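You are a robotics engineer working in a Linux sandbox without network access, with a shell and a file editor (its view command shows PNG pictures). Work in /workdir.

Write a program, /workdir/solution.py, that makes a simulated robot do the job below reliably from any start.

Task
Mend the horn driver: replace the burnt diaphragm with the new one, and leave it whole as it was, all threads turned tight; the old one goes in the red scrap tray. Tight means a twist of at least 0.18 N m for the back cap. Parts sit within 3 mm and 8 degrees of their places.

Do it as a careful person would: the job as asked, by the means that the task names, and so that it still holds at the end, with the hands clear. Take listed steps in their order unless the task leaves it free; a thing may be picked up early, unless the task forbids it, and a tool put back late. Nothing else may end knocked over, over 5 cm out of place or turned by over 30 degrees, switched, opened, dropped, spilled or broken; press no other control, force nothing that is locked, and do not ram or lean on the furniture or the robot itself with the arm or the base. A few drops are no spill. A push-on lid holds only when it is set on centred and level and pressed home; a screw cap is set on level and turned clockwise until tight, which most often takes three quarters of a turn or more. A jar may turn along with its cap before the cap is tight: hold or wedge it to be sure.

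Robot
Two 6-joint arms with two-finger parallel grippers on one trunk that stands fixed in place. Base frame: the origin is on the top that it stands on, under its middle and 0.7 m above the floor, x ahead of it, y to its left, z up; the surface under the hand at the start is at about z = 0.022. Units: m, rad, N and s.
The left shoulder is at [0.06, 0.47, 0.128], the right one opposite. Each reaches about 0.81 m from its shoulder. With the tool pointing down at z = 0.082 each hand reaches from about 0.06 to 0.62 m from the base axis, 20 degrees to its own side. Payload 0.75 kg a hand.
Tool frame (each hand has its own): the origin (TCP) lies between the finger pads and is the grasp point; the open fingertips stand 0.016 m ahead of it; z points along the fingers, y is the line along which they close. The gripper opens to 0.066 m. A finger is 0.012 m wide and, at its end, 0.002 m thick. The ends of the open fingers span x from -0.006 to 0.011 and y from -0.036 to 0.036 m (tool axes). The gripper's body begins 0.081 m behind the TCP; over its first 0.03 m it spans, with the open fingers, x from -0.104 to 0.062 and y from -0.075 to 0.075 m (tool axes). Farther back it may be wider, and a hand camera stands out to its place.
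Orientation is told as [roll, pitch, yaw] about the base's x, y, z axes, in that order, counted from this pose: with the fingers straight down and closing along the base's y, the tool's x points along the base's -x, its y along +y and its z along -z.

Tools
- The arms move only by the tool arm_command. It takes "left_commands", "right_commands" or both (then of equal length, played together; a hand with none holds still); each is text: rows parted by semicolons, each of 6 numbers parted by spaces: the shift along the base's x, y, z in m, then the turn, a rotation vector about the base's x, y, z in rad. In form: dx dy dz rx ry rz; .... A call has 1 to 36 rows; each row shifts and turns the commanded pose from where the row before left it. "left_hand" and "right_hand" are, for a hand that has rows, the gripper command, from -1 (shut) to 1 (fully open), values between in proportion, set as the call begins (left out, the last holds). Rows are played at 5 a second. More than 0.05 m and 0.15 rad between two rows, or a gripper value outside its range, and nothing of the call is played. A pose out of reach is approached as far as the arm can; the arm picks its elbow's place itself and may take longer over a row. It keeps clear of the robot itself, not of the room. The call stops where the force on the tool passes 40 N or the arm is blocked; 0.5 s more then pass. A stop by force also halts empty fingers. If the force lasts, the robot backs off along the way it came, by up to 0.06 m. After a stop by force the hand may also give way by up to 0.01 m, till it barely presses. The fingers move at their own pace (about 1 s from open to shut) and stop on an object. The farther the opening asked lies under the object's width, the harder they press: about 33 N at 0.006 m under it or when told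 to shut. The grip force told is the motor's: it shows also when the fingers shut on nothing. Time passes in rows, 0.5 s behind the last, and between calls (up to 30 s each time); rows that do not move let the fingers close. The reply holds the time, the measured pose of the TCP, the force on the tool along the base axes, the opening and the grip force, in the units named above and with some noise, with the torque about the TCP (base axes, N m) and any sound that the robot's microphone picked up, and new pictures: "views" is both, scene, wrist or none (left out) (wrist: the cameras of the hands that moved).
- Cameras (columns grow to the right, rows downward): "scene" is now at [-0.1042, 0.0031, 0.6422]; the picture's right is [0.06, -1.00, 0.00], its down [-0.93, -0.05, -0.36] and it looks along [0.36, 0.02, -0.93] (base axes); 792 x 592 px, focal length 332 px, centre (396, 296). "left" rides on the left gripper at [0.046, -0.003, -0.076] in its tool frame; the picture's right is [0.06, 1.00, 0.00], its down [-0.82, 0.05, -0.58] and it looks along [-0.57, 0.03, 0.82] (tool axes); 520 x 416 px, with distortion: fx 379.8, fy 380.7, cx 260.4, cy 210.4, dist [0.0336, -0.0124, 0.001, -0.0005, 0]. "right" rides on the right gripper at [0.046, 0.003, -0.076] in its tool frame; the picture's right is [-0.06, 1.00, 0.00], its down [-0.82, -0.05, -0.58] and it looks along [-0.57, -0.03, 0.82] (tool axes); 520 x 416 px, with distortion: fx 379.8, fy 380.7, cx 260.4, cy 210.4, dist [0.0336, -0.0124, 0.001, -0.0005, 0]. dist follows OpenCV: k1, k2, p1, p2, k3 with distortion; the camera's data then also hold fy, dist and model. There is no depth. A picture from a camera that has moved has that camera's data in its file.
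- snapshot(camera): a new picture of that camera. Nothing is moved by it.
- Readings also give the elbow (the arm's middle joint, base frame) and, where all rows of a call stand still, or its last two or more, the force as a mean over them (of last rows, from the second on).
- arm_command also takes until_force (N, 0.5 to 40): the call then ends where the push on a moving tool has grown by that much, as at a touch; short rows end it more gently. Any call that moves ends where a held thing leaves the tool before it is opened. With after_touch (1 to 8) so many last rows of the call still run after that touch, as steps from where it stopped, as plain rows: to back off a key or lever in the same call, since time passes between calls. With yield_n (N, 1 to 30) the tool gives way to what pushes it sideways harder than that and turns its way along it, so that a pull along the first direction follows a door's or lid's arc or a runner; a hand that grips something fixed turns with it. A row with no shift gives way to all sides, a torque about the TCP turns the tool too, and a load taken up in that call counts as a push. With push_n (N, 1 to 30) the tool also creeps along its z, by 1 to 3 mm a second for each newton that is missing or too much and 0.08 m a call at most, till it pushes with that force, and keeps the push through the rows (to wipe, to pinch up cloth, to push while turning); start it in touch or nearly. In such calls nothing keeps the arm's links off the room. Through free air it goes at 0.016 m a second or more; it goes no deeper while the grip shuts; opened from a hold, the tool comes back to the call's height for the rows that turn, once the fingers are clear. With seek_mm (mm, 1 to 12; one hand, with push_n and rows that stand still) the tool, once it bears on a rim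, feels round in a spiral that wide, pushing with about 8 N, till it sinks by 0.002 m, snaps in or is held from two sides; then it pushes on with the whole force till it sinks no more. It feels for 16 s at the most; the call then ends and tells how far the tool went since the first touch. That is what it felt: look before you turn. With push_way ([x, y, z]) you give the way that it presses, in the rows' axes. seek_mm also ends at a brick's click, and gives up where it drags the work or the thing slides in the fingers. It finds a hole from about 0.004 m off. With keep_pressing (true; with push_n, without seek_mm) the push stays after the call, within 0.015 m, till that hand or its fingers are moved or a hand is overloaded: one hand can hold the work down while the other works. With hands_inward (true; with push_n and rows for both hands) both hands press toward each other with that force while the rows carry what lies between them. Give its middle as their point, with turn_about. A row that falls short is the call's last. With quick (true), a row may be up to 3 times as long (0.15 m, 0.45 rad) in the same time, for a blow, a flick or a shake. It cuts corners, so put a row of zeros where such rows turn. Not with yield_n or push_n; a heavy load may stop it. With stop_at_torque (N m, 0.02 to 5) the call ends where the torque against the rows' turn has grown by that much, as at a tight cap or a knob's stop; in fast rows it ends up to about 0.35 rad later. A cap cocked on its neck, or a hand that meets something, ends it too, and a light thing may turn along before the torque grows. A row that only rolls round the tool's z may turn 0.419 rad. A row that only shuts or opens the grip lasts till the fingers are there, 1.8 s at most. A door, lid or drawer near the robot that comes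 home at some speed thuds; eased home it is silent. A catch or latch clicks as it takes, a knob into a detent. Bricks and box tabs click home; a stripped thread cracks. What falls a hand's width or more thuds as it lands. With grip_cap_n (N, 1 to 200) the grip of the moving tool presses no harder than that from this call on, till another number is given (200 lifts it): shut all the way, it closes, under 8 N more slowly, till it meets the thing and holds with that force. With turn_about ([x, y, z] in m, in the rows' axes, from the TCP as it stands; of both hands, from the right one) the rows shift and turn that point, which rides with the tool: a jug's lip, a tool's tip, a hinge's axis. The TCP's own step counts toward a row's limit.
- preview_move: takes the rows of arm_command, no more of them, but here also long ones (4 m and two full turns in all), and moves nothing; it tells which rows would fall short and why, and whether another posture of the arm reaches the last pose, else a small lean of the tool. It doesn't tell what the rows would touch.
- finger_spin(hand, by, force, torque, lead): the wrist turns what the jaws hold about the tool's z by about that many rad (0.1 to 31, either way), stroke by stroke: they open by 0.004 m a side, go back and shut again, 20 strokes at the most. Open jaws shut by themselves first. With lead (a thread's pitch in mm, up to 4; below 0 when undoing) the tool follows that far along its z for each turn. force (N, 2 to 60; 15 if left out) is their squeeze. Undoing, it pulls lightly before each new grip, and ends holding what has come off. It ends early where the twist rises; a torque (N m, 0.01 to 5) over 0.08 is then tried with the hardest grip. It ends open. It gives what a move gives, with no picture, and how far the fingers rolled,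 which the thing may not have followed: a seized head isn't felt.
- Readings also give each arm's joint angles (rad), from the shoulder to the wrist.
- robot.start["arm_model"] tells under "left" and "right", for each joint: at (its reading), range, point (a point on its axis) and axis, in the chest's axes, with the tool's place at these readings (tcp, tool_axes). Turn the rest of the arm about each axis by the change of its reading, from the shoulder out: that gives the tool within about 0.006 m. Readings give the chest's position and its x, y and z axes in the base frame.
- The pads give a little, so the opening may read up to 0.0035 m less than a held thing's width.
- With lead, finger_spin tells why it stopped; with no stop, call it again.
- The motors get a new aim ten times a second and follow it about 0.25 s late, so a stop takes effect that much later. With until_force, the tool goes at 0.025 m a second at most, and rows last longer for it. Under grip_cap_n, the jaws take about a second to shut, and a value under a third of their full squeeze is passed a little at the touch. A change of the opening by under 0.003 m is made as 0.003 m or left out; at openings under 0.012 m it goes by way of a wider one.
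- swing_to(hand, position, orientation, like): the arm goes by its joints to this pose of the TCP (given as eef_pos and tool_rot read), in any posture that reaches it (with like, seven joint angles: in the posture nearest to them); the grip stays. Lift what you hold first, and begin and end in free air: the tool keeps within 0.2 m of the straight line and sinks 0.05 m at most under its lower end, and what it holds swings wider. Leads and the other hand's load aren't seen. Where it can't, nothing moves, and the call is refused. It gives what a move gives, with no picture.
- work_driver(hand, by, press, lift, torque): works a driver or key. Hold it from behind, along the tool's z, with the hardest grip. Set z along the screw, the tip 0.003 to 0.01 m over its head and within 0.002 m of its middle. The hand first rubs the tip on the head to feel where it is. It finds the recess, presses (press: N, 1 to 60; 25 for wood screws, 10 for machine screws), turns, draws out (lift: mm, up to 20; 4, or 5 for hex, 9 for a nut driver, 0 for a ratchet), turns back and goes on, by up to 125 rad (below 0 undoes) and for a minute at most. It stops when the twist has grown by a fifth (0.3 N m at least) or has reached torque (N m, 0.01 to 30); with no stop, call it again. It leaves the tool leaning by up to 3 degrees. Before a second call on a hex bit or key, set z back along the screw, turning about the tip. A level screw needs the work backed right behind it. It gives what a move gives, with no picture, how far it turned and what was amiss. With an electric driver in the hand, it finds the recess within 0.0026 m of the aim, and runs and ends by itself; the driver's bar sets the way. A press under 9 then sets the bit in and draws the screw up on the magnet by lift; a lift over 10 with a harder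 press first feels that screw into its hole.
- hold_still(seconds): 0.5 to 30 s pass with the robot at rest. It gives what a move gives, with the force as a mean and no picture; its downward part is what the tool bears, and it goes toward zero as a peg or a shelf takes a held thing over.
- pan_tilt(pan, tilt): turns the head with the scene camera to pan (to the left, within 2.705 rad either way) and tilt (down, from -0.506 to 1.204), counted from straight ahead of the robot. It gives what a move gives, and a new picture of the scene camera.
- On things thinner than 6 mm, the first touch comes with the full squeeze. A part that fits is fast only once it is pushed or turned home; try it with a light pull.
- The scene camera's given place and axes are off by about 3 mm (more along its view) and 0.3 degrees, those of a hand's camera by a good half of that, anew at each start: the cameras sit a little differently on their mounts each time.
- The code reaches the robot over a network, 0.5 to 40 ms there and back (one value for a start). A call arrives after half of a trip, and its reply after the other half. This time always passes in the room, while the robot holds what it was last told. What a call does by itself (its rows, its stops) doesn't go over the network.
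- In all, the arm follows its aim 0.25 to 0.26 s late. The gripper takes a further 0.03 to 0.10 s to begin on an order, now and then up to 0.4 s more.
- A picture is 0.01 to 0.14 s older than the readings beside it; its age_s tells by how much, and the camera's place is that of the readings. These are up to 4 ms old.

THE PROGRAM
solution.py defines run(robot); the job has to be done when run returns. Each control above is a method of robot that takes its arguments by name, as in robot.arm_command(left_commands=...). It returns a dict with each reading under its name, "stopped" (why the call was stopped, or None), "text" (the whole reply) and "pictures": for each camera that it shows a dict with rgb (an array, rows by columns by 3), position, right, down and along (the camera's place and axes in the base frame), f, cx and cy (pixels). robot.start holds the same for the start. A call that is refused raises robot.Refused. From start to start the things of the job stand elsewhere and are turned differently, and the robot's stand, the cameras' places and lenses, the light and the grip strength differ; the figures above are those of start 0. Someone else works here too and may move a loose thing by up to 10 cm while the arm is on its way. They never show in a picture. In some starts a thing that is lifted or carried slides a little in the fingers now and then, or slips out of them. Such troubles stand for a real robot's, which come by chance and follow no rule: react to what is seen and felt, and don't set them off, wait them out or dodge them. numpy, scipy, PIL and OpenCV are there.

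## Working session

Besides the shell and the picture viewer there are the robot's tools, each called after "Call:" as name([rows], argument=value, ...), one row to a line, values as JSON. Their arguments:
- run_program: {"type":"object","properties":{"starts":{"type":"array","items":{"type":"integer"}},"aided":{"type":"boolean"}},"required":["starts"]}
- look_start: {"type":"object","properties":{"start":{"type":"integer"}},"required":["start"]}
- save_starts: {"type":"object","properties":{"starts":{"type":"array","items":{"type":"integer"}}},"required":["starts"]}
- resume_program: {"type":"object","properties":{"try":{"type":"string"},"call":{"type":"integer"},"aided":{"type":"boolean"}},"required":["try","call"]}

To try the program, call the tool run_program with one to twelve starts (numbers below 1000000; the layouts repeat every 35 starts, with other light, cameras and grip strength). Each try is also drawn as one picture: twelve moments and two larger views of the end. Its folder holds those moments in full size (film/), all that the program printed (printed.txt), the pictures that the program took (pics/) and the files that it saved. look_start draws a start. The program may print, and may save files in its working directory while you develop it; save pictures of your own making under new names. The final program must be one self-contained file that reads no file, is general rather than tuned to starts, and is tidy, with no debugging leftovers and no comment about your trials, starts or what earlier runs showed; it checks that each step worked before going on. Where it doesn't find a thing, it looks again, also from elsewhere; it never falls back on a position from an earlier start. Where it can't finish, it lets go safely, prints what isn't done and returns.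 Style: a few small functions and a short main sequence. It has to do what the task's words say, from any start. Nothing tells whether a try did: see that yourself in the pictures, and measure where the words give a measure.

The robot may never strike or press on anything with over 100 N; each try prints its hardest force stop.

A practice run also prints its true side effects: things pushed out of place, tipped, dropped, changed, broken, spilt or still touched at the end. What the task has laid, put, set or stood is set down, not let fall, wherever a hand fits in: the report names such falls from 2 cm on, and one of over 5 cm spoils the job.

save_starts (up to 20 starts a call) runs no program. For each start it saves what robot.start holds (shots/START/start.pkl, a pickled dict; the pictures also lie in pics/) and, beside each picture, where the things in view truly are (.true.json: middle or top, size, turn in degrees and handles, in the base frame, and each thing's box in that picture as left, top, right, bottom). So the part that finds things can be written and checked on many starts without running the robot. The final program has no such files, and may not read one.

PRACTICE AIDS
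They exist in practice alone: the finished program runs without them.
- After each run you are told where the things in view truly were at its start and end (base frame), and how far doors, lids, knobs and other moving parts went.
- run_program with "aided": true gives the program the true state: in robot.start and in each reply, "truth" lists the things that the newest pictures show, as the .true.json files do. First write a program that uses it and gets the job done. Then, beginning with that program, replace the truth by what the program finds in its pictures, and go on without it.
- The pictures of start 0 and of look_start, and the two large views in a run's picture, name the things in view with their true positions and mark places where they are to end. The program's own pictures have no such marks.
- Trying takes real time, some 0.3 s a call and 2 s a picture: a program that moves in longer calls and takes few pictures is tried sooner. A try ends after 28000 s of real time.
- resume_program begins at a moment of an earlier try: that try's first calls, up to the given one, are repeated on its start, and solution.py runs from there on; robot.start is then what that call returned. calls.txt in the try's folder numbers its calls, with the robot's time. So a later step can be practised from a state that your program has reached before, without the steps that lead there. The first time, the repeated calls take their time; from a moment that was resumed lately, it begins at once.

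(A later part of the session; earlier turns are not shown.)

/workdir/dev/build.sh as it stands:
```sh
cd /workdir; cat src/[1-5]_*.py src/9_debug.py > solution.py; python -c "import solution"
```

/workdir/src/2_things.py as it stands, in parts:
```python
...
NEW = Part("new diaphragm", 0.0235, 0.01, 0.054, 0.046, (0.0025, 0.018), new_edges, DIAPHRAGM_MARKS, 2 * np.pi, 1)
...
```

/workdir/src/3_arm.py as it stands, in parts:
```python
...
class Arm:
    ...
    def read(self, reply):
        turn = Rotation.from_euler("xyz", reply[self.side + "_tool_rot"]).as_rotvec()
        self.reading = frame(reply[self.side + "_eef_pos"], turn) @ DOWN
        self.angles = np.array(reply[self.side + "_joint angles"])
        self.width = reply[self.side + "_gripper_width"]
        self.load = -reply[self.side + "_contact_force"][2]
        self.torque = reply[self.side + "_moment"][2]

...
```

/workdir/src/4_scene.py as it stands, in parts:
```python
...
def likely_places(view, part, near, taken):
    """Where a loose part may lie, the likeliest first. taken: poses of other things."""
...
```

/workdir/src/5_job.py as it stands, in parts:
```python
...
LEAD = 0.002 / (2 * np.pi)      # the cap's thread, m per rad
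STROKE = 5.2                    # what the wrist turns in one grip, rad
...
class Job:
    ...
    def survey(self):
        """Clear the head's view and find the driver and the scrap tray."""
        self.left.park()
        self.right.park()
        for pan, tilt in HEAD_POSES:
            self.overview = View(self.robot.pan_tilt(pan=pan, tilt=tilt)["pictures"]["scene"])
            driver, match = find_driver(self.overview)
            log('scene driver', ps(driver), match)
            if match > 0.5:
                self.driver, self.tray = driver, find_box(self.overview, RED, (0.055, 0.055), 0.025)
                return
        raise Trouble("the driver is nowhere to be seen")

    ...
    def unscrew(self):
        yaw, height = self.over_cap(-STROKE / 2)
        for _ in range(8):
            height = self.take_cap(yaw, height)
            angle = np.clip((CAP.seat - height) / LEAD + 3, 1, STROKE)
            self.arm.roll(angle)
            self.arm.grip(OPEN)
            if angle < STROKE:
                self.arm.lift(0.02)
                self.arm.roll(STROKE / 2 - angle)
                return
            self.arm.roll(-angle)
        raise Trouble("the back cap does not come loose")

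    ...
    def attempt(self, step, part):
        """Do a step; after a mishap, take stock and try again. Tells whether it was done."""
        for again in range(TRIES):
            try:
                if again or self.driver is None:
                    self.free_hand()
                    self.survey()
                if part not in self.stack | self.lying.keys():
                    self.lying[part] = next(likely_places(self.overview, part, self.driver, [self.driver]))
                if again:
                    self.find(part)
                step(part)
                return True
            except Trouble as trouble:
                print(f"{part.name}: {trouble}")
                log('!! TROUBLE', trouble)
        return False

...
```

```bash
cd /workdir/runs; for d in 016_start* ; do sed -n '/## unscrew/,/## set_aside/p' $d/log.txt | grep -E 'see back|T back' | sed -E 's/.*see back cap q ([0-9.]+) \[[-0-9.]+ [-0-9.]+ ([0-9.]+)\].*/\2/; s/.*T back cap \[.*, ([0-9.]+)\].*/(\1)/' | uniq | tr '\n' ' ' | cut -c1-220; echo; done
```

```text
44.9 (0.069) 46.5 (0.071) 48.2 (0.072) 49.9 (0.074) (0.073) 51.0 (0.074) (0.073) 49.9 50.6 50.9 (0.074) (0.108) 85.2 

45.1 (0.069) 46.8 (0.071) 48.4 (0.072) 50.0 (0.072) (0.074) (0.073) 50.7 51.0 51.1 (0.074) (0.109) 86.4 

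45.1 (0.069) 46.8 (0.069) (0.071) 48.4 (0.071) (0.072) 50.0 (0.074) (0.073) 51.0 51.2 (0.073) (0.105) 82.5 

44.7 (0.069) 46.5 (0.069) (0.071) 48.1 (0.072) 49.8 (0.074) (0.073) 51.0 (0.074) (0.073) 50.3 50.7 51.1 (0.074) (0.109) 87.1 

44.8 (0.069) 46.7 (0.069) (0.071) 48.3 (0.071) (0.072) 50.0 (0.074) (0.073) 50.7 50.8 51.0 (0.073) (0.108) 85.8 

45.1 (0.069) 46.8 (0.069) (0.071) 48.5 (0.072) 50.2 (0.074) (0.073) 51.0 51.1 51.3 (0.074) (0.11) 87.9 

44.3 (0.069) 46.7 (0.071) 48.2 (0.072) 49.8 (0.074) (0.073) 50.7 (0.074) (0.073) 49.9 50.2 50.8 (0.074) (0.108) 85.9 

45.0 (0.069) 46.7 (0.069) (0.071) 48.2 (0.072) 49.9 (0.074) (0.073) 51.1 (0.074) (0.073) 50.1 50.9 51.0 (0.074) (0.109) 86.5 

44.9 (0.069) 46.7 (0.069) (0.071) 48.4 (0.072) 50.0 (0.074) (0.073) 51.1 (0.074) (0.073) 50.6 50.8 51.1 (0.074) (0.111) 89.1 

45.3 (0.069) 46.6 (0.071) 48.6 (0.072) 49.9 (0.074) (0.073) 51.3 (0.074) (0.073) 50.4 50.9 51.3 (0.074) (0.109) 86.6 
```

```bash
cd /workdir; python3 - <<'E'
def sub(f,a,b):
    s=open(f).read(); assert s.count(a)>=1,(f,a); open(f,'w').write(s.replace(a,b,1))
f='/workdir/src/5_job.py'
sub(f,'/ LEAD + 3, 1, STROKE)','/ LEAD + 2.5, 1, STROKE)')
sub(f,'''                if part not in self.stack | self.lying.keys():
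                    self.lying[part] = next(likely_places(self.overview, part, self.driver, [self.driver]))
''','')
sub(f,'''            if match > 0.5:
                self.driver, self.tray''','''            if match > 0.5:
                if self.driver is None:
                    self.lying[NEW] = next(likely_places(self.overview, NEW, driver, [driver]))
                self.driver, self.tray''')
E
sh dev/build.sh; python3 -c "import solution"
```

```text
(no output)
```

Call:
run_program(starts=[4,7,6,12,13,14,15,16,17,18,19,20], aided=true)

```text
start 4: the program ran to its end; ended at 546 s after 363 calls; force stops 0; side effects: none; picture: runs/017_start4/film.png
truly, at the start (base frame, m): new diaphragm middle [0.134, 0.13, 0.01], turned -107.0 degrees; back cap middle [0.14, -0.05, 0.067], turned -90.0 degrees; scrap top [0.127, -0.25, 0.004], turned -81.0 degrees; radio volume knob middle [0.341, 0.11, 0.106], turned to 0.0 degrees (shut 0.0, open 270.0); subwoofer cabinet middle [0.407, -0.373, 0.109], turned -54.0 degrees; radio tuning knob middle [0.341, 0.133, 0.106], turned to 0.0 degrees (shut 0.0, open 270.0); amplifier board middle [0.356, -0.003, 0.066], turned -90.0 degrees; radio tone knob middle [0.341, 0.156, 0.106], turned to 0.0 degrees (shut 0.0, open 270.0); three-inch woofer middle [0.399, -0.056, 0.067], turned -78.0 degrees; blue amplifier lead middle [0.401, 0.009, 0.054]; terminal tag middle [0.364, -0.082, 0.051], turned -40.0 degrees; pink repair ticket middle [0.29, -0.338, 0.001], its own corners [[0.301, -0.302, 0.0], [0.252, -0.337, 0.0], [0.279, -0.374, 0.0], [0.327, -0.339, 0.0]], 100% lying open; black rubber strip middle [0.248, -0.349, 0.002], turned -89.0 degrees; red speaker wire middle [0.409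, -0.246, 0.024]; black speaker wire middle [0.409, -0.242, 0.024]; small transformer middle [0.468, -0.007, 0.063], turned -132.0 degrees
truly, at the end (base frame, m): new diaphragm middle [0.14, -0.05, 0.059], turned -90.0 degrees; back cap middle [0.14, -0.05, 0.067], turned 107.0 degrees; burnt diaphragm middle [0.127, -0.249, 0.009], turned -137.0 degrees; scrap top [0.127, -0.25, 0.004], turned -81.0 degrees; radio tone knob middle [0.341, 0.156, 0.106], turned to 0.0 degrees (shut 0.0, open 270.0); red scrap tray middle [0.127, -0.25, 0.013], turned -81.0 degrees; radio tuning knob middle [0.341, 0.133, 0.106], turned to 0.0 degrees (shut 0.0, open 270.0); radio volume knob middle [0.341, 0.11, 0.106], turned to 0.0 degrees (shut 0.0, open 270.0); white parts tray middle [0.111, 0.177, 0.007], turned -107.0 degrees; black rubber strip middle [0.248, -0.349, 0.002], turned -89.0 degrees; pink repair ticket middle [0.29, -0.338, 0.001], its own corners [[0.301, -0.302, 0.0], [0.252, -0.337, 0.0], [0.279, -0.374, 0.0], [0.327, -0.339, 0.0]], 100% lying open; portable radio middle [0.365, 0.196, 0.057], turned -90.0 degrees; subwoofer cabinet middle [0.407, -0.373, 0.109], turned -54.0 degrees; blue cable hank middle [0.433, 0.256, 0.062], turned -90.0 degrees; horn driver magnet middle [0.14, -0.05, 0.036], turned -90.0 degrees; black speaker wire middle [0.409, -0.242, 0.024]
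truly, parts that move: radio volume knob turns from 0 (shut) to 270 (open) degrees: 0 at the start, 0 to 0 on the way, 0 at the end; radio tuning knob turns from 0 (shut) to 270 (open) degrees: 0 at the start, 0 to 0 on the way, 0 at the end; radio tone knob turns from 0 (shut) to 270 (open) degrees: 0 at the start, 0 to 0 on the way, 0 at the end; right bench drawer slides from 0 (shut) to 280 (open) mm: 0 at the start, 0 to 0 on the way, 0 at the end; radio mode slider slides from 0 (shut) to 12 (open) mm: 0 at the start, 0 to 0 on the way, 0 at the end; left bench drawer slides from 0 (shut) to 280 (open) mm: 0 at the start, 0 to 0 on the way, 0 at the end
Done: take the back cap off
Done: take the clamp ring off
Done: put the burnt diaphragm in the scrap tray
Done: fit the new diaphragm
Done: put the clamp ring back
Done: screw the back cap on tight

start 7: the program ran to its end; ended at 2711 s after 1962 calls; force stops 0; side effects: none; picture: runs/017_start7/film.png
truly, at the start (base frame, m): new diaphragm middle [0.157, 0.139, 0.01], turned -105.0 degrees; back cap middle [0.14, -0.05, 0.067], turned -90.0 degrees; scrap top [0.074, -0.237, 0.004], turned -107.0 degrees; radio volume knob middle [0.341, 0.11, 0.106], turned to 0.0 degrees (shut 0.0, open 270.0); radio tuning knob middle [0.341, 0.133, 0.106], turned to 0.0 degrees (shut 0.0, open 270.0); radio tone knob middle [0.341, 0.156, 0.106], turned to 0.0 degrees (shut 0.0, open 270.0); amplifier board middle [0.356, -0.003, 0.066], turned -90.0 degrees; radio mode slider middle [0.34, 0.195, 0.104], slid to 0.0 (shut 0.0, open 0.012); blue amplifier lead middle [0.401, 0.009, 0.054]; three-inch woofer middle [0.399, -0.056, 0.067], turned -78.0 degrees; terminal tag middle [0.364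, -0.082, 0.051], turned -40.0 degrees; subwoofer cabinet middle [0.407, -0.373, 0.109], turned -54.0 degrees; small transformer middle [0.468, -0.007, 0.063], turned -132.0 degrees; portable radio middle [0.365, 0.196, 0.057], turned -90.0 degrees; square speaker box middle [0.405, -0.047, 0.026], turned -90.0 degrees; short cream wire middle [0.409, -0.099, 0.051], turned -90.0 degrees
truly, at the end (base frame, m): new diaphragm middle [0.136, -0.067, 0.059], turned -82.0 degrees; clamp ring middle [0.136, -0.067, 0.069], turned -83.0 degrees; back cap middle [0.247, -0.165, 0.023], turned -148.0 degrees; burnt diaphragm middle [0.068, -0.256, 0.009], turned -118.0 degrees; scrap top [0.072, -0.24, 0.004], turned -107.0 degrees; radio tone knob middle [0.341, 0.156, 0.106], turned to 0.0 degrees (shut 0.0, open 270.0); radio tuning knob middle [0.341, 0.133, 0.106], turned to 0.0 degrees (shut 0.0, open 270.0); white parts tray middle [0.133, 0.185, 0.007], turned -105.0 degrees; red scrap tray middle [0.072, -0.24, 0.013], turned -107.0 degrees; radio volume knob middle [0.341, 0.11, 0.106], turned to 0.0 degrees (shut 0.0, open 270.0); black rubber strip middle [0.248, -0.349, 0.002], turned -89.0 degrees; portable radio middle [0.365, 0.196, 0.057], turned -90.0 degrees; pink repair ticket middle [0.29, -0.338, 0.001], its own corners [[0.301, -0.302, 0.0], [0.253, -0.337, 0.0], [0.279, -0.374, 0.0], [0.327, -0.339, 0.0]], 100% lying open; horn driver magnet middle [0.136, -0.067, 0.036], turned -83.0 degrees; subwoofer cabinet middle [0.407, -0.373, 0.109], turned -54.0 degrees; blue cable hank middle [0.433, 0.256, 0.062], turned -90.0 degrees
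truly, parts that move: radio volume knob turns from 0 (shut) to 270 (open) degrees: 0 at the start, 0 to 0 on the way, 0 at the end; radio tuning knob turns from 0 (shut) to 270 (open) degrees: 0 at the start, 0 to 0 on the way, 0 at the end; radio tone knob turns from 0 (shut) to 270 (open) degrees: 0 at the start, 0 to 0 on the way, 0 at the end; radio mode slider slides from 0 (shut) to 12 (open) mm: 0 at the start, 0 to 0 on the way, 0 at the end; right bench drawer slides from 0 (shut) to 280 (open) mm: 0 at the start, 0 to 0 on the way, 0 at the end; left bench drawer slides from 0 (shut) to 280 (open) mm: 0 at the start, 0 to 0 on the way, 0 at the end
back cap: stopped in row 10 (right hand): the held thing left the tool; the commanded pose is now the measured one
Done: take the back cap off
Done: take the clamp ring off
burnt diaphragm: the scrap tray is not where it was
burnt diaphragm: the scrap tray is not where it was
burnt diaphragm: the scrap tray is not where it was
Done: put the burnt diaphragm in the scrap tray
Done: fit the new diaphragm
Done: put the clamp ring back
back cap: the back cap does not screw down
back cap: the back cap does not screw down
back cap: the back cap does not screw down
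back cap: the back cap does not screw down
back cap: the back cap does not screw down
Not done: screw the back cap on tight

start 6: the program ran to its end; ended at 345 s after 237 calls; force stops 0; side effects: none; picture: runs/017_start6/film.png
truly, at the start (base frame, m): new diaphragm middle [0.193, 0.136, 0.01], turned -82.0 degrees; back cap middle [0.14, -0.05, 0.067], turned -90.0 degrees; scrap top [0.126, -0.244, 0.004], turned -99.0 degrees; subwoofer cabinet middle [0.407, -0.373, 0.109], turned -54.0 degrees; radio volume knob middle [0.341, 0.11, 0.106], turned to 0.0 degrees (shut 0.0, open 270.0); radio tuning knob middle [0.341, 0.133, 0.106], turned to 0.0 degrees (shut 0.0, open 270.0); radio tone knob middle [0.341, 0.156, 0.106], turned to 0.0 degrees (shut 0.0, open 270.0); amplifier board middle [0.356, -0.003, 0.066], turned -90.0 degrees; radio mode slider middle [0.34, 0.195, 0.104], slid to 0.0 (shut 0.0, open 0.012); blue amplifier lead middle [0.401, 0.009, 0.054]; three-inch woofer middle [0.399, -0.056, 0.067], turned -78.0 degrees; terminal tag middle [0.364, -0.082, 0.051], turned -40.0 degrees; red speaker wire middle [0.409, -0.246, 0.024]; black speaker wire middle [0.409, -0.242, 0.024]; small transformer middle [0.468, -0.007, 0.063], turned -132.0 degrees; portable radio middle [0.365, 0.196, 0.057], turned -90.0 degrees
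truly, at the end (base frame, m): new diaphragm middle [0.193, 0.136, 0.01], turned -82.0 degrees; clamp ring middle [0.14, -0.05, 0.069], turned -90.0 degrees; back cap middle [0.22, -0.135, 0.023], turned 26.0 degrees; burnt diaphragm middle [0.14, -0.05, 0.059], turned -90.0 degrees; scrap top [0.126, -0.244, 0.004], turned -99.0 degrees; radio mode slider middle [0.34, 0.195, 0.104], slid to 0.0 (shut 0.0, open 0.012); radio tone knob middle [0.341, 0.156, 0.106], turned to 0.0 degrees (shut 0.0, open 270.0); radio tuning knob middle [0.341, 0.133, 0.106], turned to 0.0 degrees (shut 0.0, open 270.0); red scrap tray middle [0.126, -0.244, 0.013], turned -99.0 degrees; radio volume knob middle [0.341, 0.11, 0.106], turned to 0.0 degrees (shut 0.0, open 270.0); white parts tray middle [0.153, 0.169, 0.007], turned -82.0 degrees; black rubber strip middle [0.248, -0.349, 0.002], turned -89.0 degrees; portable radio middle [0.365, 0.196, 0.057], turned -90.0 degrees; pink repair ticket middle [0.29, -0.338, 0.001], its own corners [[0.301, -0.302, 0.0], [0.252, -0.337, 0.0], [0.279, -0.374, 0.0], [0.327, -0.339, 0.0]], 100% lying open; subwoofer cabinet middle [0.407, -0.373, 0.109], turned -54.0 degrees; blue cable hank middle [0.433, 0.256, 0.062], turned -90.0 degrees
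truly, parts that move: radio volume knob turns from 0 (shut) to 270 (open) degrees: 0 at the start, 0 to 0 on the way, 0 at the end; radio tuning knob turns from 0 (shut) to 270 (open) degrees: 0 at the start, 0 to 0 on the way, 0 at the end; radio tone knob turns from 0 (shut) to 270 (open) degrees: 0 at the start, 0 to 0 on the way, 0 at the end; radio mode slider slides from 0 (shut) to 12 (open) mm: 0 at the start, 0 to 0 on the way, 0 at the end; right bench drawer slides from 0 (shut) to 280 (open) mm: 0 at the start, 0 to 0 on the way, 0 at the end
back cap: stopped in row 6 (right hand): the held thing left the tool; the commanded pose is now the measured one
back cap: the back cap is nowhere to be seen
back cap: the back cap is nowhere to be seen
back cap: the back cap is nowhere to be seen
back cap: the back cap is nowhere to be seen
Not done: take the back cap off
Not done: take the clamp ring off
Not done: put the burnt diaphragm in the scrap tray
Not done: fit the new diaphragm
Not done: put the clamp ring back
Not done: screw the back cap on tight

start 12: the program ran to its end; ended at 2368 s after 1723 calls; force stops 0; side effects: none; picture: runs/017_start12/film.png
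truly, at the start (base frame, m): new diaphragm middle [0.155, 0.163, 0.01], turned -70.0 degrees; back cap middle [0.14, -0.05, 0.067], turned -90.0 degrees; scrap top [0.118, -0.224, 0.004], turned -57.0 degrees; radio volume knob middle [0.341, 0.11, 0.106], turned to 0.0 degrees (shut 0.0, open 270.0); radio tuning knob middle [0.341, 0.133, 0.106], turned to 0.0 degrees (shut 0.0, open 270.0); amplifier board middle [0.356, -0.003, 0.066], turned -90.0 degrees; radio tone knob middle [0.341, 0.156, 0.106], turned to 0.0 degrees (shut 0.0, open 270.0); blue amplifier lead middle [0.401, 0.009, 0.054]; three-inch woofer middle [0.399, -0.056, 0.067], turned -78.0 degrees; radio mode slider middle [0.34, 0.195, 0.104], slid to 0.0 (shut 0.0, open 0.012); terminal tag middle [0.364, -0.082, 0.051], turned -40.0 degrees; square speaker box middle [0.405, -0.047, 0.026], turned -90.0 degrees; small transformer middle [0.468, -0.007, 0.063], turned -132.0 degrees; short cream wire middle [0.409, -0.099, 0.051], turned -90.0 degrees; portable radio middle [0.365, 0.196, 0.057], turned -90.0 degrees; red crocodile clip middle [0.482, -0.046, 0.053], turned 118.0 degrees
truly, at the end (base frame, m): new diaphragm middle [0.139, -0.062, 0.059], turned -94.0 degrees; clamp ring middle [0.139, -0.062, 0.069], turned -93.0 degrees; back cap middle [0.253, -0.125, 0.023], turned -15.0 degrees; burnt diaphragm middle [0.118, -0.224, 0.009], turned -135.0 degrees; scrap top [0.118, -0.224, 0.004], turned -57.0 degrees; radio tone knob middle [0.341, 0.156, 0.106], turned to 0.0 degrees (shut 0.0, open 270.0); radio tuning knob middle [0.341, 0.133, 0.106], turned to 0.0 degrees (shut 0.0, open 270.0); red scrap tray middle [0.118, -0.224, 0.013], turned -57.0 degrees; radio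 volume knob middle [0.341, 0.11, 0.106], turned to 0.0 degrees (shut 0.0, open 270.0); white parts tray middle [0.109, 0.187, 0.007], turned -70.0 degrees; black rubber strip middle [0.248, -0.349, 0.002], turned -89.0 degrees; portable radio middle [0.365, 0.196, 0.057], turned -90.0 degrees; pink repair ticket middle [0.29, -0.338, 0.001], its own corners [[0.301, -0.302, 0.0], [0.252, -0.337, 0.0], [0.279, -0.374, 0.0], [0.327, -0.339, 0.0]], 100% lying open; horn driver magnet middle [0.139, -0.062, 0.036], turned -95.0 degrees; subwoofer cabinet middle [0.407, -0.373, 0.109], turned -54.0 degrees; blue cable hank middle [0.433, 0.256, 0.062], turned -90.0 degrees
truly, parts that move: radio volume knob turns from 0 (shut) to 270 (open) degrees: 0 at the start, 0 to 0 on the way, 0 at the end; radio tuning knob turns from 0 (shut) to 270 (open) degrees: 0 at the start, 0 to 0 on the way, 0 at the end; radio tone knob turns from 0 (shut) to 270 (open) degrees: 0 at the start, 0 to 0 on the way, 0 at the end; radio mode slider slides from 0 (shut) to 12 (open) mm: 0 at the start, 0 to 0 on the way, 0 at the end; right bench drawer slides from 0 (shut) to 280 (open) mm: 0 at the start, 0 to 0 on the way, 0 at the end; left bench drawer slides from 0 (shut) to 280 (open) mm: 0 at the start, 0 to 0 on the way, 0 at the end
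Done: take the back cap off
Done: take the clamp ring off
Done: put the burnt diaphragm in the scrap tray
Done: fit the new diaphragm
Done: put the clamp ring back
back cap: the back cap does not screw down
back cap: the back cap does not screw down
back cap: the back cap does not screw down
back cap: the back cap does not screw down
back cap: the back cap does not screw down
Not done: screw the back cap on tight

start 13: the program ran to its end; ended at 379 s after 258 calls; force stops 0; side effects: none; picture: runs/017_start13/film.png
truly, at the start (base frame, m): new diaphragm middle [0.123, 0.144, 0.01], turned -94.0 degrees; back cap middle [0.14, -0.05, 0.067], turned -90.0 degrees; scrap top [0.066, -0.225, 0.004], turned -105.0 degrees; subwoofer cabinet middle [0.407, -0.373, 0.109], turned -54.0 degrees; new four-inch woofer middle [0.31, 0.45, 0.024], turned -90.0 degrees; red speaker wire middle [0.409, -0.246, 0.024]; black speaker wire middle [0.409, -0.242, 0.024]; insulating tape middle [0.43, 0.52, 0.01], turned -90.0 degrees; pink repair ticket middle [0.29, -0.338, 0.001], its own corners [[0.301, -0.302, 0.0], [0.252, -0.337, 0.0], [0.279, -0.374, 0.0], [0.327, -0.339, 0.0]], 100% lying open; sanding block middle [0.45, 0.605, 0.015], turned 0.0 degrees; blue cable hank middle [0.433, 0.256, 0.062], turned -90.0 degrees; black rubber strip middle [0.248, -0.349, 0.002], turned -89.0 degrees; hand brush middle [0.615, 0.522, 0.039], turned -90.0 degrees; terminal tag middle [0.364, -0.082, 0.051], turned -40.0 degrees; three-inch woofer middle [0.399, -0.056, 0.067], turned -78.0 degrees; radio cord middle [0.585, 0.384, 0.013]
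truly, at the end (base frame, m): new diaphragm middle [0.123, 0.144, 0.01], turned -94.0 degrees; clamp ring middle [0.138, -0.051, 0.069], turned -86.0 degrees; back cap middle [0.198, -0.185, 0.023], turned 94.0 degrees; burnt diaphragm middle [0.138, -0.051, 0.059], turned -86.0 degrees; scrap top [0.061, -0.227, 0.004], turned -104.0 degrees; radio tone knob middle [0.341, 0.156, 0.106], turned to 0.0 degrees (shut 0.0, open 270.0); radio tuning knob middle [0.341, 0.133, 0.106], turned to 0.0 degrees (shut 0.0, open 270.0); red scrap tray middle [0.061, -0.227, 0.013], turned -104.0 degrees; radio volume knob middle [0.341, 0.11, 0.106], turned to 0.0 degrees (shut 0.0, open 270.0); black rubber strip middle [0.248, -0.349, 0.002], turned -89.0 degrees; white parts tray middle [0.091, 0.184, 0.007], turned -94.0 degrees; pink repair ticket middle [0.29, -0.338, 0.001], its own corners [[0.301, -0.302, 0.0], [0.252, -0.337, 0.0], [0.279, -0.374, 0.0], [0.327, -0.339, 0.0]], 100% lying open; portable radio middle [0.365, 0.196, 0.057], turned -90.0 degrees; subwoofer cabinet middle [0.407, -0.373, 0.109], turned -54.0 degrees; horn driver magnet middle [0.138, -0.051, 0.036], turned -86.0 degrees; blue cable hank middle [0.433, 0.256, 0.062], turned -90.0 degrees
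truly, parts that move: radio mode slider slides from 0 (shut) to 12 (open) mm: 0 at the start, 0 to 0 on the way, 0 at the end; radio tone knob turns from 0 (shut) to 270 (open) degrees: 0 at the start, 0 to 0 on the way, 0 at the end; radio tuning knob turns from 0 (shut) to 270 (open) degrees: 0 at the start, 0 to 0 on the way, 0 at the end; radio volume knob turns from 0 (shut) to 270 (open) degrees: 0 at the start, 0 to 0 on the way, 0 at the end; right bench drawer slides from 0 (shut) to 280 (open) mm: 0 at the start, 0 to 0 on the way, 0 at the end
back cap: stopped in row 7 (right hand): the held thing left the tool; the commanded pose is now the measured one
back cap: stopped in row 6 (right hand): the held thing left the tool; the commanded pose is now the measured one
back cap: the back cap is nowhere to be seen
back cap: the back cap is nowhere to be seen
back cap: the back cap is nowhere to be seen
Not done: take the back cap off
Not done: take the clamp ring off
Not done: put the burnt diaphragm in the scrap tray
Not done: fit the new diaphragm
Not done: put the clamp ring back
Not done: screw the back cap on tight

start 14: the program ran to its end; ended at 2492 s after 1779 calls; force stops 0; side effects: none; picture: runs/017_start14/film.png
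truly, at the start (base frame, m): new diaphragm middle [0.103, 0.152, 0.01], turned -105.0 degrees; back cap middle [0.14, 0.0, 0.067], turned -90.0 degrees; scrap top [0.064, -0.138, 0.004], turned -89.0 degrees; radio volume knob middle [0.341, 0.16, 0.106], turned to 0.0 degrees (shut 0.0, open 270.0); radio tuning knob middle [0.341, 0.183, 0.106], turned to 0.0 degrees (shut 0.0, open 270.0); radio tone knob middle [0.341, 0.206, 0.106], turned to 0.0 degrees (shut 0.0, open 270.0); terminal tag middle [0.364, -0.032, 0.051], turned -40.0 degrees; radio mode slider middle [0.34, 0.245, 0.104], slid to 0.0 (shut 0.0, open 0.012); three-inch woofer middle [0.399, -0.006, 0.067], turned -78.0 degrees; short cream wire middle [0.409, -0.049, 0.051], turned -90.0 degrees; amplifier board middle [0.356, 0.047, 0.066], turned -90.0 degrees; black speaker wire middle [0.409, -0.192, 0.024]; blue amplifier lead middle [0.401, 0.059, 0.054]; red speaker wire middle [0.409, -0.196, 0.024]; square speaker box middle [0.405, 0.003, 0.026], turned -90.0 degrees; white crocodile clip middle [0.483, -0.021, 0.053], turned -82.0 degrees
truly, at the end (base frame, m): new diaphragm middle [0.136, -0.018, 0.059], turned -88.0 degrees; clamp ring middle [0.136, -0.018, 0.069], turned -88.0 degrees; back cap middle [0.226, -0.133, 0.023], turned -60.0 degrees; burnt diaphragm middle [0.065, -0.137, 0.009], turned -124.0 degrees; scrap top [0.064, -0.14, 0.004], turned -89.0 degrees; radio tone knob middle [0.341, 0.206, 0.106], turned to 0.0 degrees (shut 0.0, open 270.0); radio tuning knob middle [0.341, 0.183, 0.106], turned to 0.0 degrees (shut 0.0, open 270.0); radio volume knob middle [0.341, 0.16, 0.106], turned to 0.0 degrees (shut 0.0, open 270.0); black rubber strip middle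 [0.248, -0.299, 0.002], turned -89.0 degrees; white parts tray middle [0.079, 0.198, 0.007], turned -105.0 degrees; pink repair ticket middle [0.29, -0.288, 0.001], its own corners [[0.301, -0.252, 0.0], [0.252, -0.287, 0.0], [0.279, -0.324, 0.0], [0.327, -0.289, 0.0]], 100% lying open; subwoofer cabinet middle [0.407, -0.323, 0.109], turned -54.0 degrees; portable radio middle [0.365, 0.246, 0.057], turned -90.0 degrees; red scrap tray middle [0.064, -0.14, 0.013], turned -89.0 degrees; blue cable hank middle [0.433, 0.306, 0.062], turned -90.0 degrees; horn driver magnet middle [0.136, -0.017, 0.036], turned -88.0 degrees
truly, parts that move: radio volume knob turns from 0 (shut) to 270 (open) degrees: 0 at the start, 0 to 0 on the way, 0 at the end; radio tuning knob turns from 0 (shut) to 270 (open) degrees: 0 at the start, 0 to 0 on the way, 0 at the end; radio tone knob turns from 0 (shut) to 270 (open) degrees: 0 at the start, 0 to 0 on the way, 0 at the end; radio mode slider slides from 0 (shut) to 12 (open) mm: 0 at the start, 0 to 0 on the way, 0 at the end; right bench drawer slides from 0 (shut) to 280 (open) mm: 0 at the start, 0 to 0 on the way, 0 at the end; left bench drawer slides from 0 (shut) to 280 (open) mm: 0 at the start, 0 to 0 on the way, 0 at the end
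Done: take the back cap off
Done: take the clamp ring off
Done: put the burnt diaphragm in the scrap tray
new diaphragm: the new diaphragm is not where it should be
Done: fit the new diaphragm
Done: put the clamp ring back
back cap: the back cap does not screw down
back cap: the back cap does not screw down
back cap: the back cap does not screw down
back cap: the back cap does not screw down
back cap: the back cap does not screw down
Not done: screw the back cap on tight

start 15: the program ran to its end; ended at 2379 s after 1702 calls; force stops 0; side effects: none; picture: runs/017_start15/film.png
truly, at the start (base frame, m): new diaphragm middle [0.12, 0.14, 0.01], turned -107.0 degrees; back cap middle [0.14, -0.05, 0.067], turned -90.0 degrees; scrap top [0.127, -0.22, 0.004], turned -123.0 degrees; radio volume knob middle [0.341, 0.11, 0.106], turned to 0.0 degrees (shut 0.0, open 270.0); radio tuning knob middle [0.341, 0.133, 0.106], turned to 0.0 degrees (shut 0.0, open 270.0); amplifier board middle [0.356, -0.003, 0.066], turned -90.0 degrees; radio tone knob middle [0.341, 0.156, 0.106], turned to 0.0 degrees (shut 0.0, open 270.0); blue amplifier lead middle [0.401, 0.009, 0.054]; three-inch woofer middle [0.399, -0.056, 0.067], turned -78.0 degrees; small transformer middle [0.468, -0.007, 0.063], turned -132.0 degrees; terminal tag middle [0.364, -0.082, 0.051], turned -40.0 degrees; subwoofer cabinet middle [0.407, -0.373, 0.109], turned -54.0 degrees; square speaker box middle [0.405, -0.047, 0.026], turned -90.0 degrees; short cream wire middle [0.409, -0.099, 0.051], turned -90.0 degrees; red crocodile clip middle [0.482, -0.046, 0.053], turned 118.0 degrees; white crocodile clip middle [0.483, -0.071, 0.053], turned -82.0 degrees
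truly, at the end (base frame, m): new diaphragm middle [0.139, -0.048, 0.059], turned 23.0 degrees; clamp ring middle [0.139, -0.048, 0.068], turned 23.0 degrees; back cap middle [0.139, -0.048, 0.067], turned -151.0 degrees; burnt diaphragm middle [0.127, -0.22, 0.009], turned 42.0 degrees; scrap top [0.127, -0.22, 0.004], turned -123.0 degrees; radio tone knob middle [0.341, 0.156, 0.106], turned to 0.0 degrees (shut 0.0, open 270.0); red scrap tray middle [0.127, -0.22, 0.013], turned -123.0 degrees; radio tuning knob middle [0.341, 0.133, 0.106], turned to 0.0 degrees (shut 0.0, open 270.0); radio volume knob middle [0.341, 0.11, 0.106], turned to 0.0 degrees (shut 0.0, open 270.0); white parts tray middle [0.098, 0.186, 0.007], turned -107.0 degrees; black rubber strip middle [0.248, -0.349, 0.002], turned -89.0 degrees; portable radio middle [0.365, 0.196, 0.057], turned -90.0 degrees; pink repair ticket middle [0.29, -0.338, 0.001], its own corners [[0.301, -0.302, 0.0], [0.252, -0.337, 0.0], [0.279, -0.374, 0.0], [0.327, -0.339, 0.0]], 100% lying open; subwoofer cabinet middle [0.407, -0.373, 0.109], turned -54.0 degrees; horn driver magnet middle [0.139, -0.048, 0.036], turned 23.0 degrees; blue cable hank middle [0.433, 0.256, 0.062], turned -90.0 degrees
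truly, parts that move: radio volume knob turns from 0 (shut) to 270 (open) degrees: 0 at the start, 0 to 0 on the way, 0 at the end; radio tuning knob turns from 0 (shut) to 270 (open) degrees: 0 at the start, 0 to 0 on the way, 0 at the end; radio tone knob turns from 0 (shut) to 270 (open) degrees: 0 at the start, 0 to 0 on the way, 0 at the end; right bench drawer slides from 0 (shut) to 280 (open) mm: 0 at the start, 0 to 0 on the way, 0 at the end; radio mode slider slides from 0 (shut) to 12 (open) mm: 0 at the start, 0 to 0 on the way, 0 at the end; left bench drawer slides from 0 (shut) to 280 (open) mm: 0 at the start, 0 to 0 on the way, 0 at the end
back cap: stopped in row 6 (right hand): the held thing left the tool; the commanded pose is now the measured one
back cap: the driver is not where it was
back cap: the back cap is not where it should be
back cap: the driver is not where it was
Done: take the back cap off
Done: take the clamp ring off
Done: put the burnt diaphragm in the scrap tray
new diaphragm: the new diaphragm is not where it should be
Done: fit the new diaphragm
Done: put the clamp ring back
back cap: the back cap does not screw down
back cap: the back cap does not screw down
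back cap: the back cap is not where it should be
back cap: the back cap does not screw down
Done: screw the back cap on tight

start 16: the program ran to its end; ended at 1983 s after 1434 calls; force stops 0; side effects: none; picture: runs/017_start16/film.png
truly, at the start (base frame, m): new diaphragm middle [0.195, 0.101, 0.01], turned -97.0 degrees; back cap middle [0.14, -0.05, 0.067], turned -90.0 degrees; scrap top [0.141, -0.249, 0.004], turned -85.0 degrees; radio volume knob middle [0.341, 0.11, 0.106], turned to 0.0 degrees (shut 0.0, open 270.0); amplifier board middle [0.356, -0.003, 0.066], turned -90.0 degrees; radio tuning knob middle [0.341, 0.133, 0.106], turned to 0.0 degrees (shut 0.0, open 270.0); subwoofer cabinet middle [0.407, -0.373, 0.109], turned -54.0 degrees; three-inch woofer middle [0.399, -0.056, 0.067], turned -78.0 degrees; radio tone knob middle [0.341, 0.156, 0.106], turned to 0.0 degrees (shut 0.0, open 270.0); blue amplifier lead middle [0.401, 0.009, 0.054]; square speaker box middle [0.405, -0.047, 0.026], turned -90.0 degrees; small transformer middle [0.468, -0.007, 0.063], turned -132.0 degrees; horn driver magnet middle [0.14, -0.05, 0.036], turned -90.0 degrees; red crocodile clip middle [0.482, -0.046, 0.053], turned 118.0 degrees; pink repair ticket middle [0.29, -0.338, 0.001], its own corners [[0.301, -0.302, 0.0], [0.252, -0.337, 0.0], [0.279, -0.374, 0.0], [0.327, -0.339, 0.0]], 100% lying open; white crocodile clip middle [0.483, -0.071, 0.053], turned -82.0 degrees
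truly, at the end (base frame, m): new diaphragm middle [0.141, -0.056, 0.059], turned -93.0 degrees; clamp ring middle [0.141, -0.055, 0.069], turned -94.0 degrees; back cap middle [0.25, -0.156, 0.023], turned -91.0 degrees; burnt diaphragm middle [0.141, -0.249, 0.009], turned -143.0 degrees; scrap top [0.141, -0.249, 0.004], turned -85.0 degrees; radio tone knob middle [0.341, 0.156, 0.106], turned to 0.0 degrees (shut 0.0, open 270.0); red scrap tray middle [0.141, -0.249, 0.013], turned -85.0 degrees; radio tuning knob middle [0.341, 0.133, 0.106], turned to 0.0 degrees (shut 0.0, open 270.0); radio volume knob middle [0.341, 0.11, 0.106], turned to 0.0 degrees (shut 0.0, open 270.0); white parts tray middle [0.165, 0.143, 0.007], turned -97.0 degrees; black rubber strip middle [0.248, -0.349, 0.002], turned -89.0 degrees; portable radio middle [0.365, 0.196, 0.057], turned -90.0 degrees; pink repair ticket middle [0.29, -0.338, 0.001], its own corners [[0.301, -0.302, 0.0], [0.252, -0.337, 0.0], [0.279, -0.374, 0.0], [0.327, -0.339, 0.0]], 100% lying open; subwoofer cabinet middle [0.407, -0.373, 0.109], turned -54.0 degrees; horn driver magnet middle [0.141, -0.055, 0.036], turned -93.0 degrees; blue cable hank middle [0.433, 0.256, 0.062], turned -90.0 degrees
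truly, parts that move: radio volume knob turns from 0 (shut) to 270 (open) degrees: 0 at the start, 0 to 0 on the way, 0 at the end; radio tuning knob turns from 0 (shut) to 270 (open) degrees: 0 at the start, 0 to 0 on the way, 0 at the end; radio tone knob turns from 0 (shut) to 270 (open) degrees: 0 at the start, 0 to 0 on the way, 0 at the end; right bench drawer slides from 0 (shut) to 280 (open) mm: 0 at the start, 0 to 0 on the way, 0 at the end; left bench drawer slides from 0 (shut) to 280 (open) mm: 0 at the start, 0 to 0 on the way, 0 at the end
Done: take the back cap off
Done: take the clamp ring off
Done: put the burnt diaphragm in the scrap tray
Done: fit the new diaphragm
Done: put the clamp ring back
back cap: the back cap is not where it should be
back cap: the back cap is not where it should be
back cap: the back cap does not screw down
back cap: the back cap does not screw down
back cap: the back cap does not screw down
Not done: screw the back cap on tight

start 17: the program ran to its end; ended at 2464 s after 1798 calls; force stops 0; side effects: none; picture: runs/017_start17/film.png
truly, at the start (base frame, m): new diaphragm middle [0.11, 0.187, 0.01], turned -108.0 degrees; back cap middle [0.14, 0.0, 0.067], turned -90.0 degrees; scrap top [0.077, -0.145, 0.004], turned -100.0 degrees; radio tone knob middle [0.341, 0.206, 0.106], turned to 0.0 degrees (shut 0.0, open 270.0); radio tuning knob middle [0.341, 0.183, 0.106], turned to 0.0 degrees (shut 0.0, open 270.0); radio volume knob middle [0.341, 0.16, 0.106], turned to 0.0 degrees (shut 0.0, open 270.0); portable radio middle [0.365, 0.246, 0.057], turned -90.0 degrees; blue cable hank middle [0.433, 0.306, 0.062], turned -90.0 degrees; terminal tag middle [0.364, -0.032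, 0.051], turned -40.0 degrees; three-inch woofer middle [0.399, -0.006, 0.067], turned -78.0 degrees; short cream wire middle [0.409, -0.049, 0.051], turned -90.0 degrees; amplifier board middle [0.356, 0.047, 0.066], turned -90.0 degrees; blue amplifier lead middle [0.401, 0.059, 0.054]; black speaker wire middle [0.409, -0.192, 0.024]; red speaker wire middle [0.409, -0.196, 0.024]; square speaker box middle [0.405, 0.003, 0.026], turned -90.0 degrees
truly, at the end (base frame, m): new diaphragm middle [0.132, -0.025, 0.059], turned -95.0 degrees; clamp ring middle [0.132, -0.025, 0.069], turned -96.0 degrees; back cap middle [0.248, -0.068, 0.023], turned 13.0 degrees; burnt diaphragm middle [0.077, -0.146, 0.009], turned -126.0 degrees; scrap top [0.077, -0.145, 0.004], turned -100.0 degrees; radio tone knob middle [0.341, 0.206, 0.106], turned to 0.0 degrees (shut 0.0, open 270.0); radio tuning knob middle [0.341, 0.183, 0.106], turned to 0.0 degrees (shut 0.0, open 270.0); radio volume knob middle [0.341, 0.16, 0.106], turned to 0.0 degrees (shut 0.0, open 270.0); black rubber strip middle [0.248, -0.299, 0.002], turned -89.0 degrees; white parts tray middle [0.089, 0.234, 0.007], turned -108.0 degrees; pink repair ticket middle [0.29, -0.288, 0.001], its own corners [[0.301, -0.252, 0.0], [0.252, -0.287, 0.0], [0.279, -0.324, 0.0], [0.327, -0.289, 0.0]], 100% lying open; portable radio middle [0.365, 0.246, 0.057], turned -90.0 degrees; red scrap tray middle [0.077, -0.145, 0.013], turned -100.0 degrees; subwoofer cabinet middle [0.407, -0.323, 0.109], turned -54.0 degrees; blue cable hank middle [0.433, 0.306, 0.062], turned -90.0 degrees; amplifier board middle [0.356, 0.047, 0.066], turned -90.0 degrees
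truly, parts that move: radio tone knob turns from 0 (shut) to 270 (open) degrees: 0 at the start, 0 to 0 on the way, 0 at the end; radio tuning knob turns from 0 (shut) to 270 (open) degrees: 0 at the start, 0 to 0 on the way, 0 at the end; radio volume knob turns from 0 (shut) to 270 (open) degrees: 0 at the start, 0 to 0 on the way, 0 at the end; right bench drawer slides from 0 (shut) to 280 (open) mm: 0 at the start, 0 to 0 on the way, 0 at the end; left bench drawer slides from 0 (shut) to 280 (open) mm: 0 at the start, 0 to 0 on the way, 0 at the end
Done: take the back cap off
Done: take the clamp ring off
Done: put the burnt diaphragm in the scrap tray
Done: fit the new diaphragm
Done: put the clamp ring back
back cap: the back cap does not screw down
back cap: the back cap does not screw down
back cap: the back cap does not screw down
back cap: the back cap does not screw down
back cap: the back cap does not screw down
Not done: screw the back cap on tight

start 18: the program ran to its end; ended at 2046 s after 1493 calls; force stops 0; side effects: none; picture: runs/017_start18/film.png
truly, at the start (base frame, m): new diaphragm middle [0.174, 0.149, 0.01], turned -97.0 degrees; back cap middle [0.14, -0.05, 0.067], turned -90.0 degrees; scrap top [0.111, -0.265, 0.004], turned -84.0 degrees; radio volume knob middle [0.341, 0.11, 0.106], turned to 0.0 degrees (shut 0.0, open 270.0); radio tuning knob middle [0.341, 0.133, 0.106], turned to 0.0 degrees (shut 0.0, open 270.0); amplifier board middle [0.356, -0.003, 0.066], turned -90.0 degrees; radio tone knob middle [0.341, 0.156, 0.106], turned to 0.0 degrees (shut 0.0, open 270.0); blue amplifier lead middle [0.401, 0.009, 0.054]; three-inch woofer middle [0.399, -0.056, 0.067], turned -78.0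 degrees; radio mode slider middle [0.34, 0.195, 0.104], slid to 0.0 (shut 0.0, open 0.012); small transformer middle [0.468, -0.007, 0.063], turned -132.0 degrees; terminal tag middle [0.364, -0.082, 0.051], turned -40.0 degrees; square speaker box middle [0.405, -0.047, 0.026], turned -90.0 degrees; short cream wire middle [0.409, -0.099, 0.051], turned -90.0 degrees; red crocodile clip middle [0.482, -0.046, 0.053], turned 118.0 degrees; portable radio middle [0.365, 0.196, 0.057], turned -90.0 degrees
truly, at the end (base frame, m): new diaphragm middle [0.137, -0.055, 0.059], turned -92.0 degrees; clamp ring middle [0.137, -0.056, 0.069], turned -93.0 degrees; back cap middle [0.234, -0.173, 0.023], turned 5.0 degrees; burnt diaphragm middle [0.111, -0.265, 0.009], turned -137.0 degrees; scrap top [0.111, -0.265, 0.004], turned -84.0 degrees; radio tone knob middle [0.341, 0.156, 0.106], turned to 0.0 degrees (shut 0.0, open 270.0); red scrap tray middle [0.111, -0.265, 0.013], turned -84.0 degrees; radio tuning knob middle [0.341, 0.133, 0.106], turned to 0.0 degrees (shut 0.0, open 270.0); white parts tray middle [0.144, 0.191, 0.007], turned -97.0 degrees; radio volume knob middle [0.341, 0.11, 0.106], turned to 0.0 degrees (shut 0.0, open 270.0); black rubber strip middle [0.248, -0.349, 0.002], turned -89.0 degrees; pink repair ticket middle [0.29, -0.338, 0.001], its own corners [[0.301, -0.302, 0.0], [0.252, -0.337, 0.0], [0.279, -0.374, 0.0], [0.327, -0.339, 0.0]], 100% lying open; portable radio middle [0.365, 0.196, 0.057], turned -90.0 degrees; subwoofer cabinet middle [0.407, -0.373, 0.109], turned -54.0 degrees; horn driver magnet middle [0.137, -0.056, 0.036], turned -91.0 degrees; blue cable hank middle [0.433, 0.256, 0.062], turned -90.0 degrees
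truly, parts that move: radio volume knob turns from 0 (shut) to 270 (open) degrees: 0 at the start, 0 to 0 on the way, 0 at the end; radio tuning knob turns from 0 (shut) to 270 (open) degrees: 0 at the start, 0 to 0 on the way, 0 at the end; radio tone knob turns from 0 (shut) to 270 (open) degrees: 0 at the start, 0 to 0 on the way, 0 at the end; radio mode slider slides from 0 (shut) to 12 (open) mm: 0 at the start, 0 to 0 on the way, 0 at the end; right bench drawer slides from 0 (shut) to 280 (open) mm: 0 at the start, 0 to 0 on the way, 0 at the end; left bench drawer slides from 0 (shut) to 280 (open) mm: 0 at the start, 0 to 0 on the way, 0 at the end
Done: take the back cap off
Done: take the clamp ring off
Done: put the burnt diaphragm in the scrap tray
Done: fit the new diaphragm
Done: put the clamp ring back
back cap: the back cap is not where it should be
back cap: the back cap does not screw down
back cap: the back cap does not screw down
back cap: the back cap does not screw down
back cap: the back cap does not screw down
Not done: screw the back cap on tight

start 19: the program ran to its end; ended at 1984 s after 1420 calls; force stops 0; side effects: none; picture: runs/017_start19/film.png
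truly, at the start (base frame, m): new diaphragm middle [0.1, 0.121, 0.01], turned -96.0 degrees; back cap middle [0.14, -0.05, 0.067], turned -90.0 degrees; scrap top [0.058, -0.25, 0.004], turned -88.0 degrees; new four-inch woofer middle [0.31, 0.45, 0.024], turned -90.0 degrees; insulating tape middle [0.43, 0.52, 0.01], turned -90.0 degrees; sanding block middle [0.45, 0.605, 0.015], turned 0.0 degrees; screw dish middle [0.29, 0.585, 0.01], turned -90.0 degrees; blue cable hank middle [0.433, 0.256, 0.062], turned -90.0 degrees; hand brush middle [0.615, 0.522, 0.039], turned -90.0 degrees; radio cord middle [0.585, 0.384, 0.013]; subwoofer cabinet middle [0.407, -0.373, 0.109], turned -54.0 degrees; portable radio middle [0.365, 0.196, 0.057], turned -90.0 degrees; radio tone knob middle [0.341, 0.156, 0.106], turned to 0.0 degrees (shut 0.0, open 270.0); radio plug middle [0.726, 0.45, 0.12], turned -90.0 degrees; pink repair ticket middle [0.29, -0.338, 0.001], its own corners [[0.301, -0.302, 0.0], [0.252, -0.337, 0.0], [0.279, -0.374, 0.0], [0.327, -0.339, 0.0]], 100% lying open; radio tuning knob middle [0.341, 0.133, 0.106], turned to 0.0 degrees (shut 0.0, open 270.0)
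truly, at the end (base frame, m): new diaphragm middle [0.141, -0.064, 0.059], turned -93.0 degrees; clamp ring middle [0.141, -0.063, 0.069], turned -92.0 degrees; back cap middle [0.237, -0.175, 0.023], turned 16.0 degrees; burnt diaphragm middle [0.058, -0.249, 0.009], turned -123.0 degrees; scrap top [0.058, -0.25, 0.004], turned -88.0 degrees; radio tone knob middle [0.341, 0.156, 0.106], turned to 0.0 degrees (shut 0.0, open 270.0); radio tuning knob middle [0.341, 0.133, 0.106], turned to 0.0 degrees (shut 0.0, open 270.0); radio volume knob middle [0.341, 0.11, 0.106], turned to 0.0 degrees (shut 0.0, open 270.0); red scrap tray middle [0.058, -0.25, 0.013], turned -88.0 degrees; black rubber strip middle [0.248, -0.349, 0.002], turned -89.0 degrees; white parts tray middle [0.069, 0.163, 0.007], turned -96.0 degrees; pink repair ticket middle [0.29, -0.338, 0.001], its own corners [[0.301, -0.302, 0.0], [0.252, -0.337, 0.0], [0.279, -0.374, 0.0], [0.327, -0.339, 0.0]], 100% lying open; portable radio middle [0.365, 0.196, 0.057], turned -90.0 degrees; subwoofer cabinet middle [0.407, -0.373, 0.109], turned -54.0 degrees; horn driver magnet middle [0.141, -0.063, 0.036], turned -95.0 degrees; blue cable hank middle [0.433, 0.256, 0.062], turned -90.0 degrees
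truly, parts that move: radio tone knob turns from 0 (shut) to 270 (open) degrees: 0 at the start, 0 to 0 on the way, 0 at the end; radio tuning knob turns from 0 (shut) to 270 (open) degrees: 0 at the start, 0 to 0 on the way, 0 at the end; radio volume knob turns from 0 (shut) to 270 (open) degrees: 0 at the start, 0 to 0 on the way, 0 at the end; left bench drawer slides from 0 (shut) to 280 (open) mm: 0 at the start, 0 to 0 on the way, 0 at the end; right bench drawer slides from 0 (shut) to 280 (open) mm: 0 at the start, 0 to 0 on the way, 0 at the end
Done: take the back cap off
Done: take the clamp ring off
Done: put the burnt diaphragm in the scrap tray
Done: fit the new diaphragm
Done: put the clamp ring back
back cap: the back cap is not where it should be
back cap: stopped in row 6 (right hand): the held thing left the tool; the commanded pose is now the measured one
back cap: stopped in row 9 (right hand): the held thing left the tool; the commanded pose is now the measured one
back cap: the back cap does not screw down
back cap: the back cap does not screw down
Not done: screw the back cap on tight

start 20: the program ran to its end; ended at 2413 s after 1754 calls; force stops 0; side effects: none; picture: runs/017_start20/film.png
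truly, at the start (base frame, m): new diaphragm middle [0.185, 0.189, 0.01], turned -54.0 degrees; back cap middle [0.14, -0.05, 0.067], turned -90.0 degrees; scrap top [0.125, -0.246, 0.004], turned -119.0 degrees; subwoofer cabinet middle [0.407, -0.373, 0.109], turned -54.0 degrees; radio volume knob middle [0.341, 0.11, 0.106], turned to 0.0 degrees (shut 0.0, open 270.0); radio tuning knob middle [0.341, 0.133, 0.106], turned to 0.0 degrees (shut 0.0, open 270.0); radio tone knob middle [0.341, 0.156, 0.106], turned to 0.0 degrees (shut 0.0, open 270.0); red speaker wire middle [0.409, -0.246, 0.024]; black speaker wire middle [0.409, -0.242, 0.024]; radio mode slider middle [0.34, 0.195, 0.104], slid to 0.0 (shut 0.0, open 0.012); amplifier board middle [0.356, -0.003, 0.066], turned -90.0 degrees; pink repair ticket middle [0.29, -0.338, 0.001], its own corners [[0.301, -0.302, 0.0], [0.253, -0.337, 0.0], [0.279, -0.374, 0.0], [0.327, -0.339, 0.0]], 100% lying open; black rubber strip middle [0.248, -0.349, 0.002], turned -89.0 degrees; blue amplifier lead middle [0.401, 0.009, 0.054]; three-inch woofer middle [0.399, -0.056, 0.067], turned -78.0 degrees; terminal tag middle [0.364, -0.082, 0.051], turned -40.0 degrees
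truly, at the end (base frame, m): new diaphragm middle [0.122, -0.067, 0.059], turned -114.0 degrees; clamp ring middle [0.122, -0.067, 0.069], turned -115.0 degrees; back cap middle [0.231, -0.115, 0.023], turned -172.0 degrees; burnt diaphragm middle [0.125, -0.247, 0.009], turned -141.0 degrees; scrap top [0.125, -0.246, 0.004], turned -119.0 degrees; radio tone knob middle [0.341, 0.156, 0.106], turned to 0.0 degrees (shut 0.0, open 270.0); red scrap tray middle [0.125, -0.246, 0.013], turned -119.0 degrees; radio tuning knob middle [0.341, 0.133, 0.106], turned to 0.0 degrees (shut 0.0, open 270.0); white parts tray middle [0.134, 0.199, 0.007], turned -54.0 degrees; radio volume knob middle [0.341, 0.11, 0.106], turned to 0.0 degrees (shut 0.0, open 270.0); black rubber strip middle [0.248, -0.349, 0.002], turned -89.0 degrees; portable radio middle [0.365, 0.196, 0.057], turned -90.0 degrees; pink repair ticket middle [0.29, -0.338, 0.001], its own corners [[0.301, -0.302, 0.0], [0.253, -0.337, 0.0], [0.279, -0.374, 0.0], [0.327, -0.339, 0.0]], 100% lying open; horn driver magnet middle [0.121, -0.067, 0.036], turned -114.0 degrees; subwoofer cabinet middle [0.407, -0.373, 0.109], turned -54.0 degrees; blue cable hank middle [0.433, 0.256, 0.062], turned -90.0 degrees
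truly, parts that move: radio volume knob turns from 0 (shut) to 270 (open) degrees: 0 at the start, 0 to 0 on the way, 0 at the end; radio tuning knob turns from 0 (shut) to 270 (open) degrees: 0 at the start, 0 to 0 on the way, 0 at the end; radio tone knob turns from 0 (shut) to 270 (open) degrees: 0 at the start, 0 to 0 on the way, 0 at the end; radio mode slider slides from 0 (shut) to 12 (open) mm: 0 at the start, 0 to 0 on the way, 0 at the end; right bench drawer slides from 0 (shut) to 280 (open) mm: 0 at the start, 0 to 0 on the way, 0 at the end; left bench drawer slides from 0 (shut) to 280 (open) mm: 0 at the start, 0 to 0 on the way, 0 at the end
Done: take the back cap off
Done: take the clamp ring off
Done: put the burnt diaphragm in the scrap tray
Done: fit the new diaphragm
Done: put the clamp ring back
back cap: the back cap does not screw down
back cap: the back cap does not screw down
back cap: the back cap does not screw down
back cap: the back cap does not screw down
back cap: the back cap does not screw down
Not done: screw the back cap on tight
```

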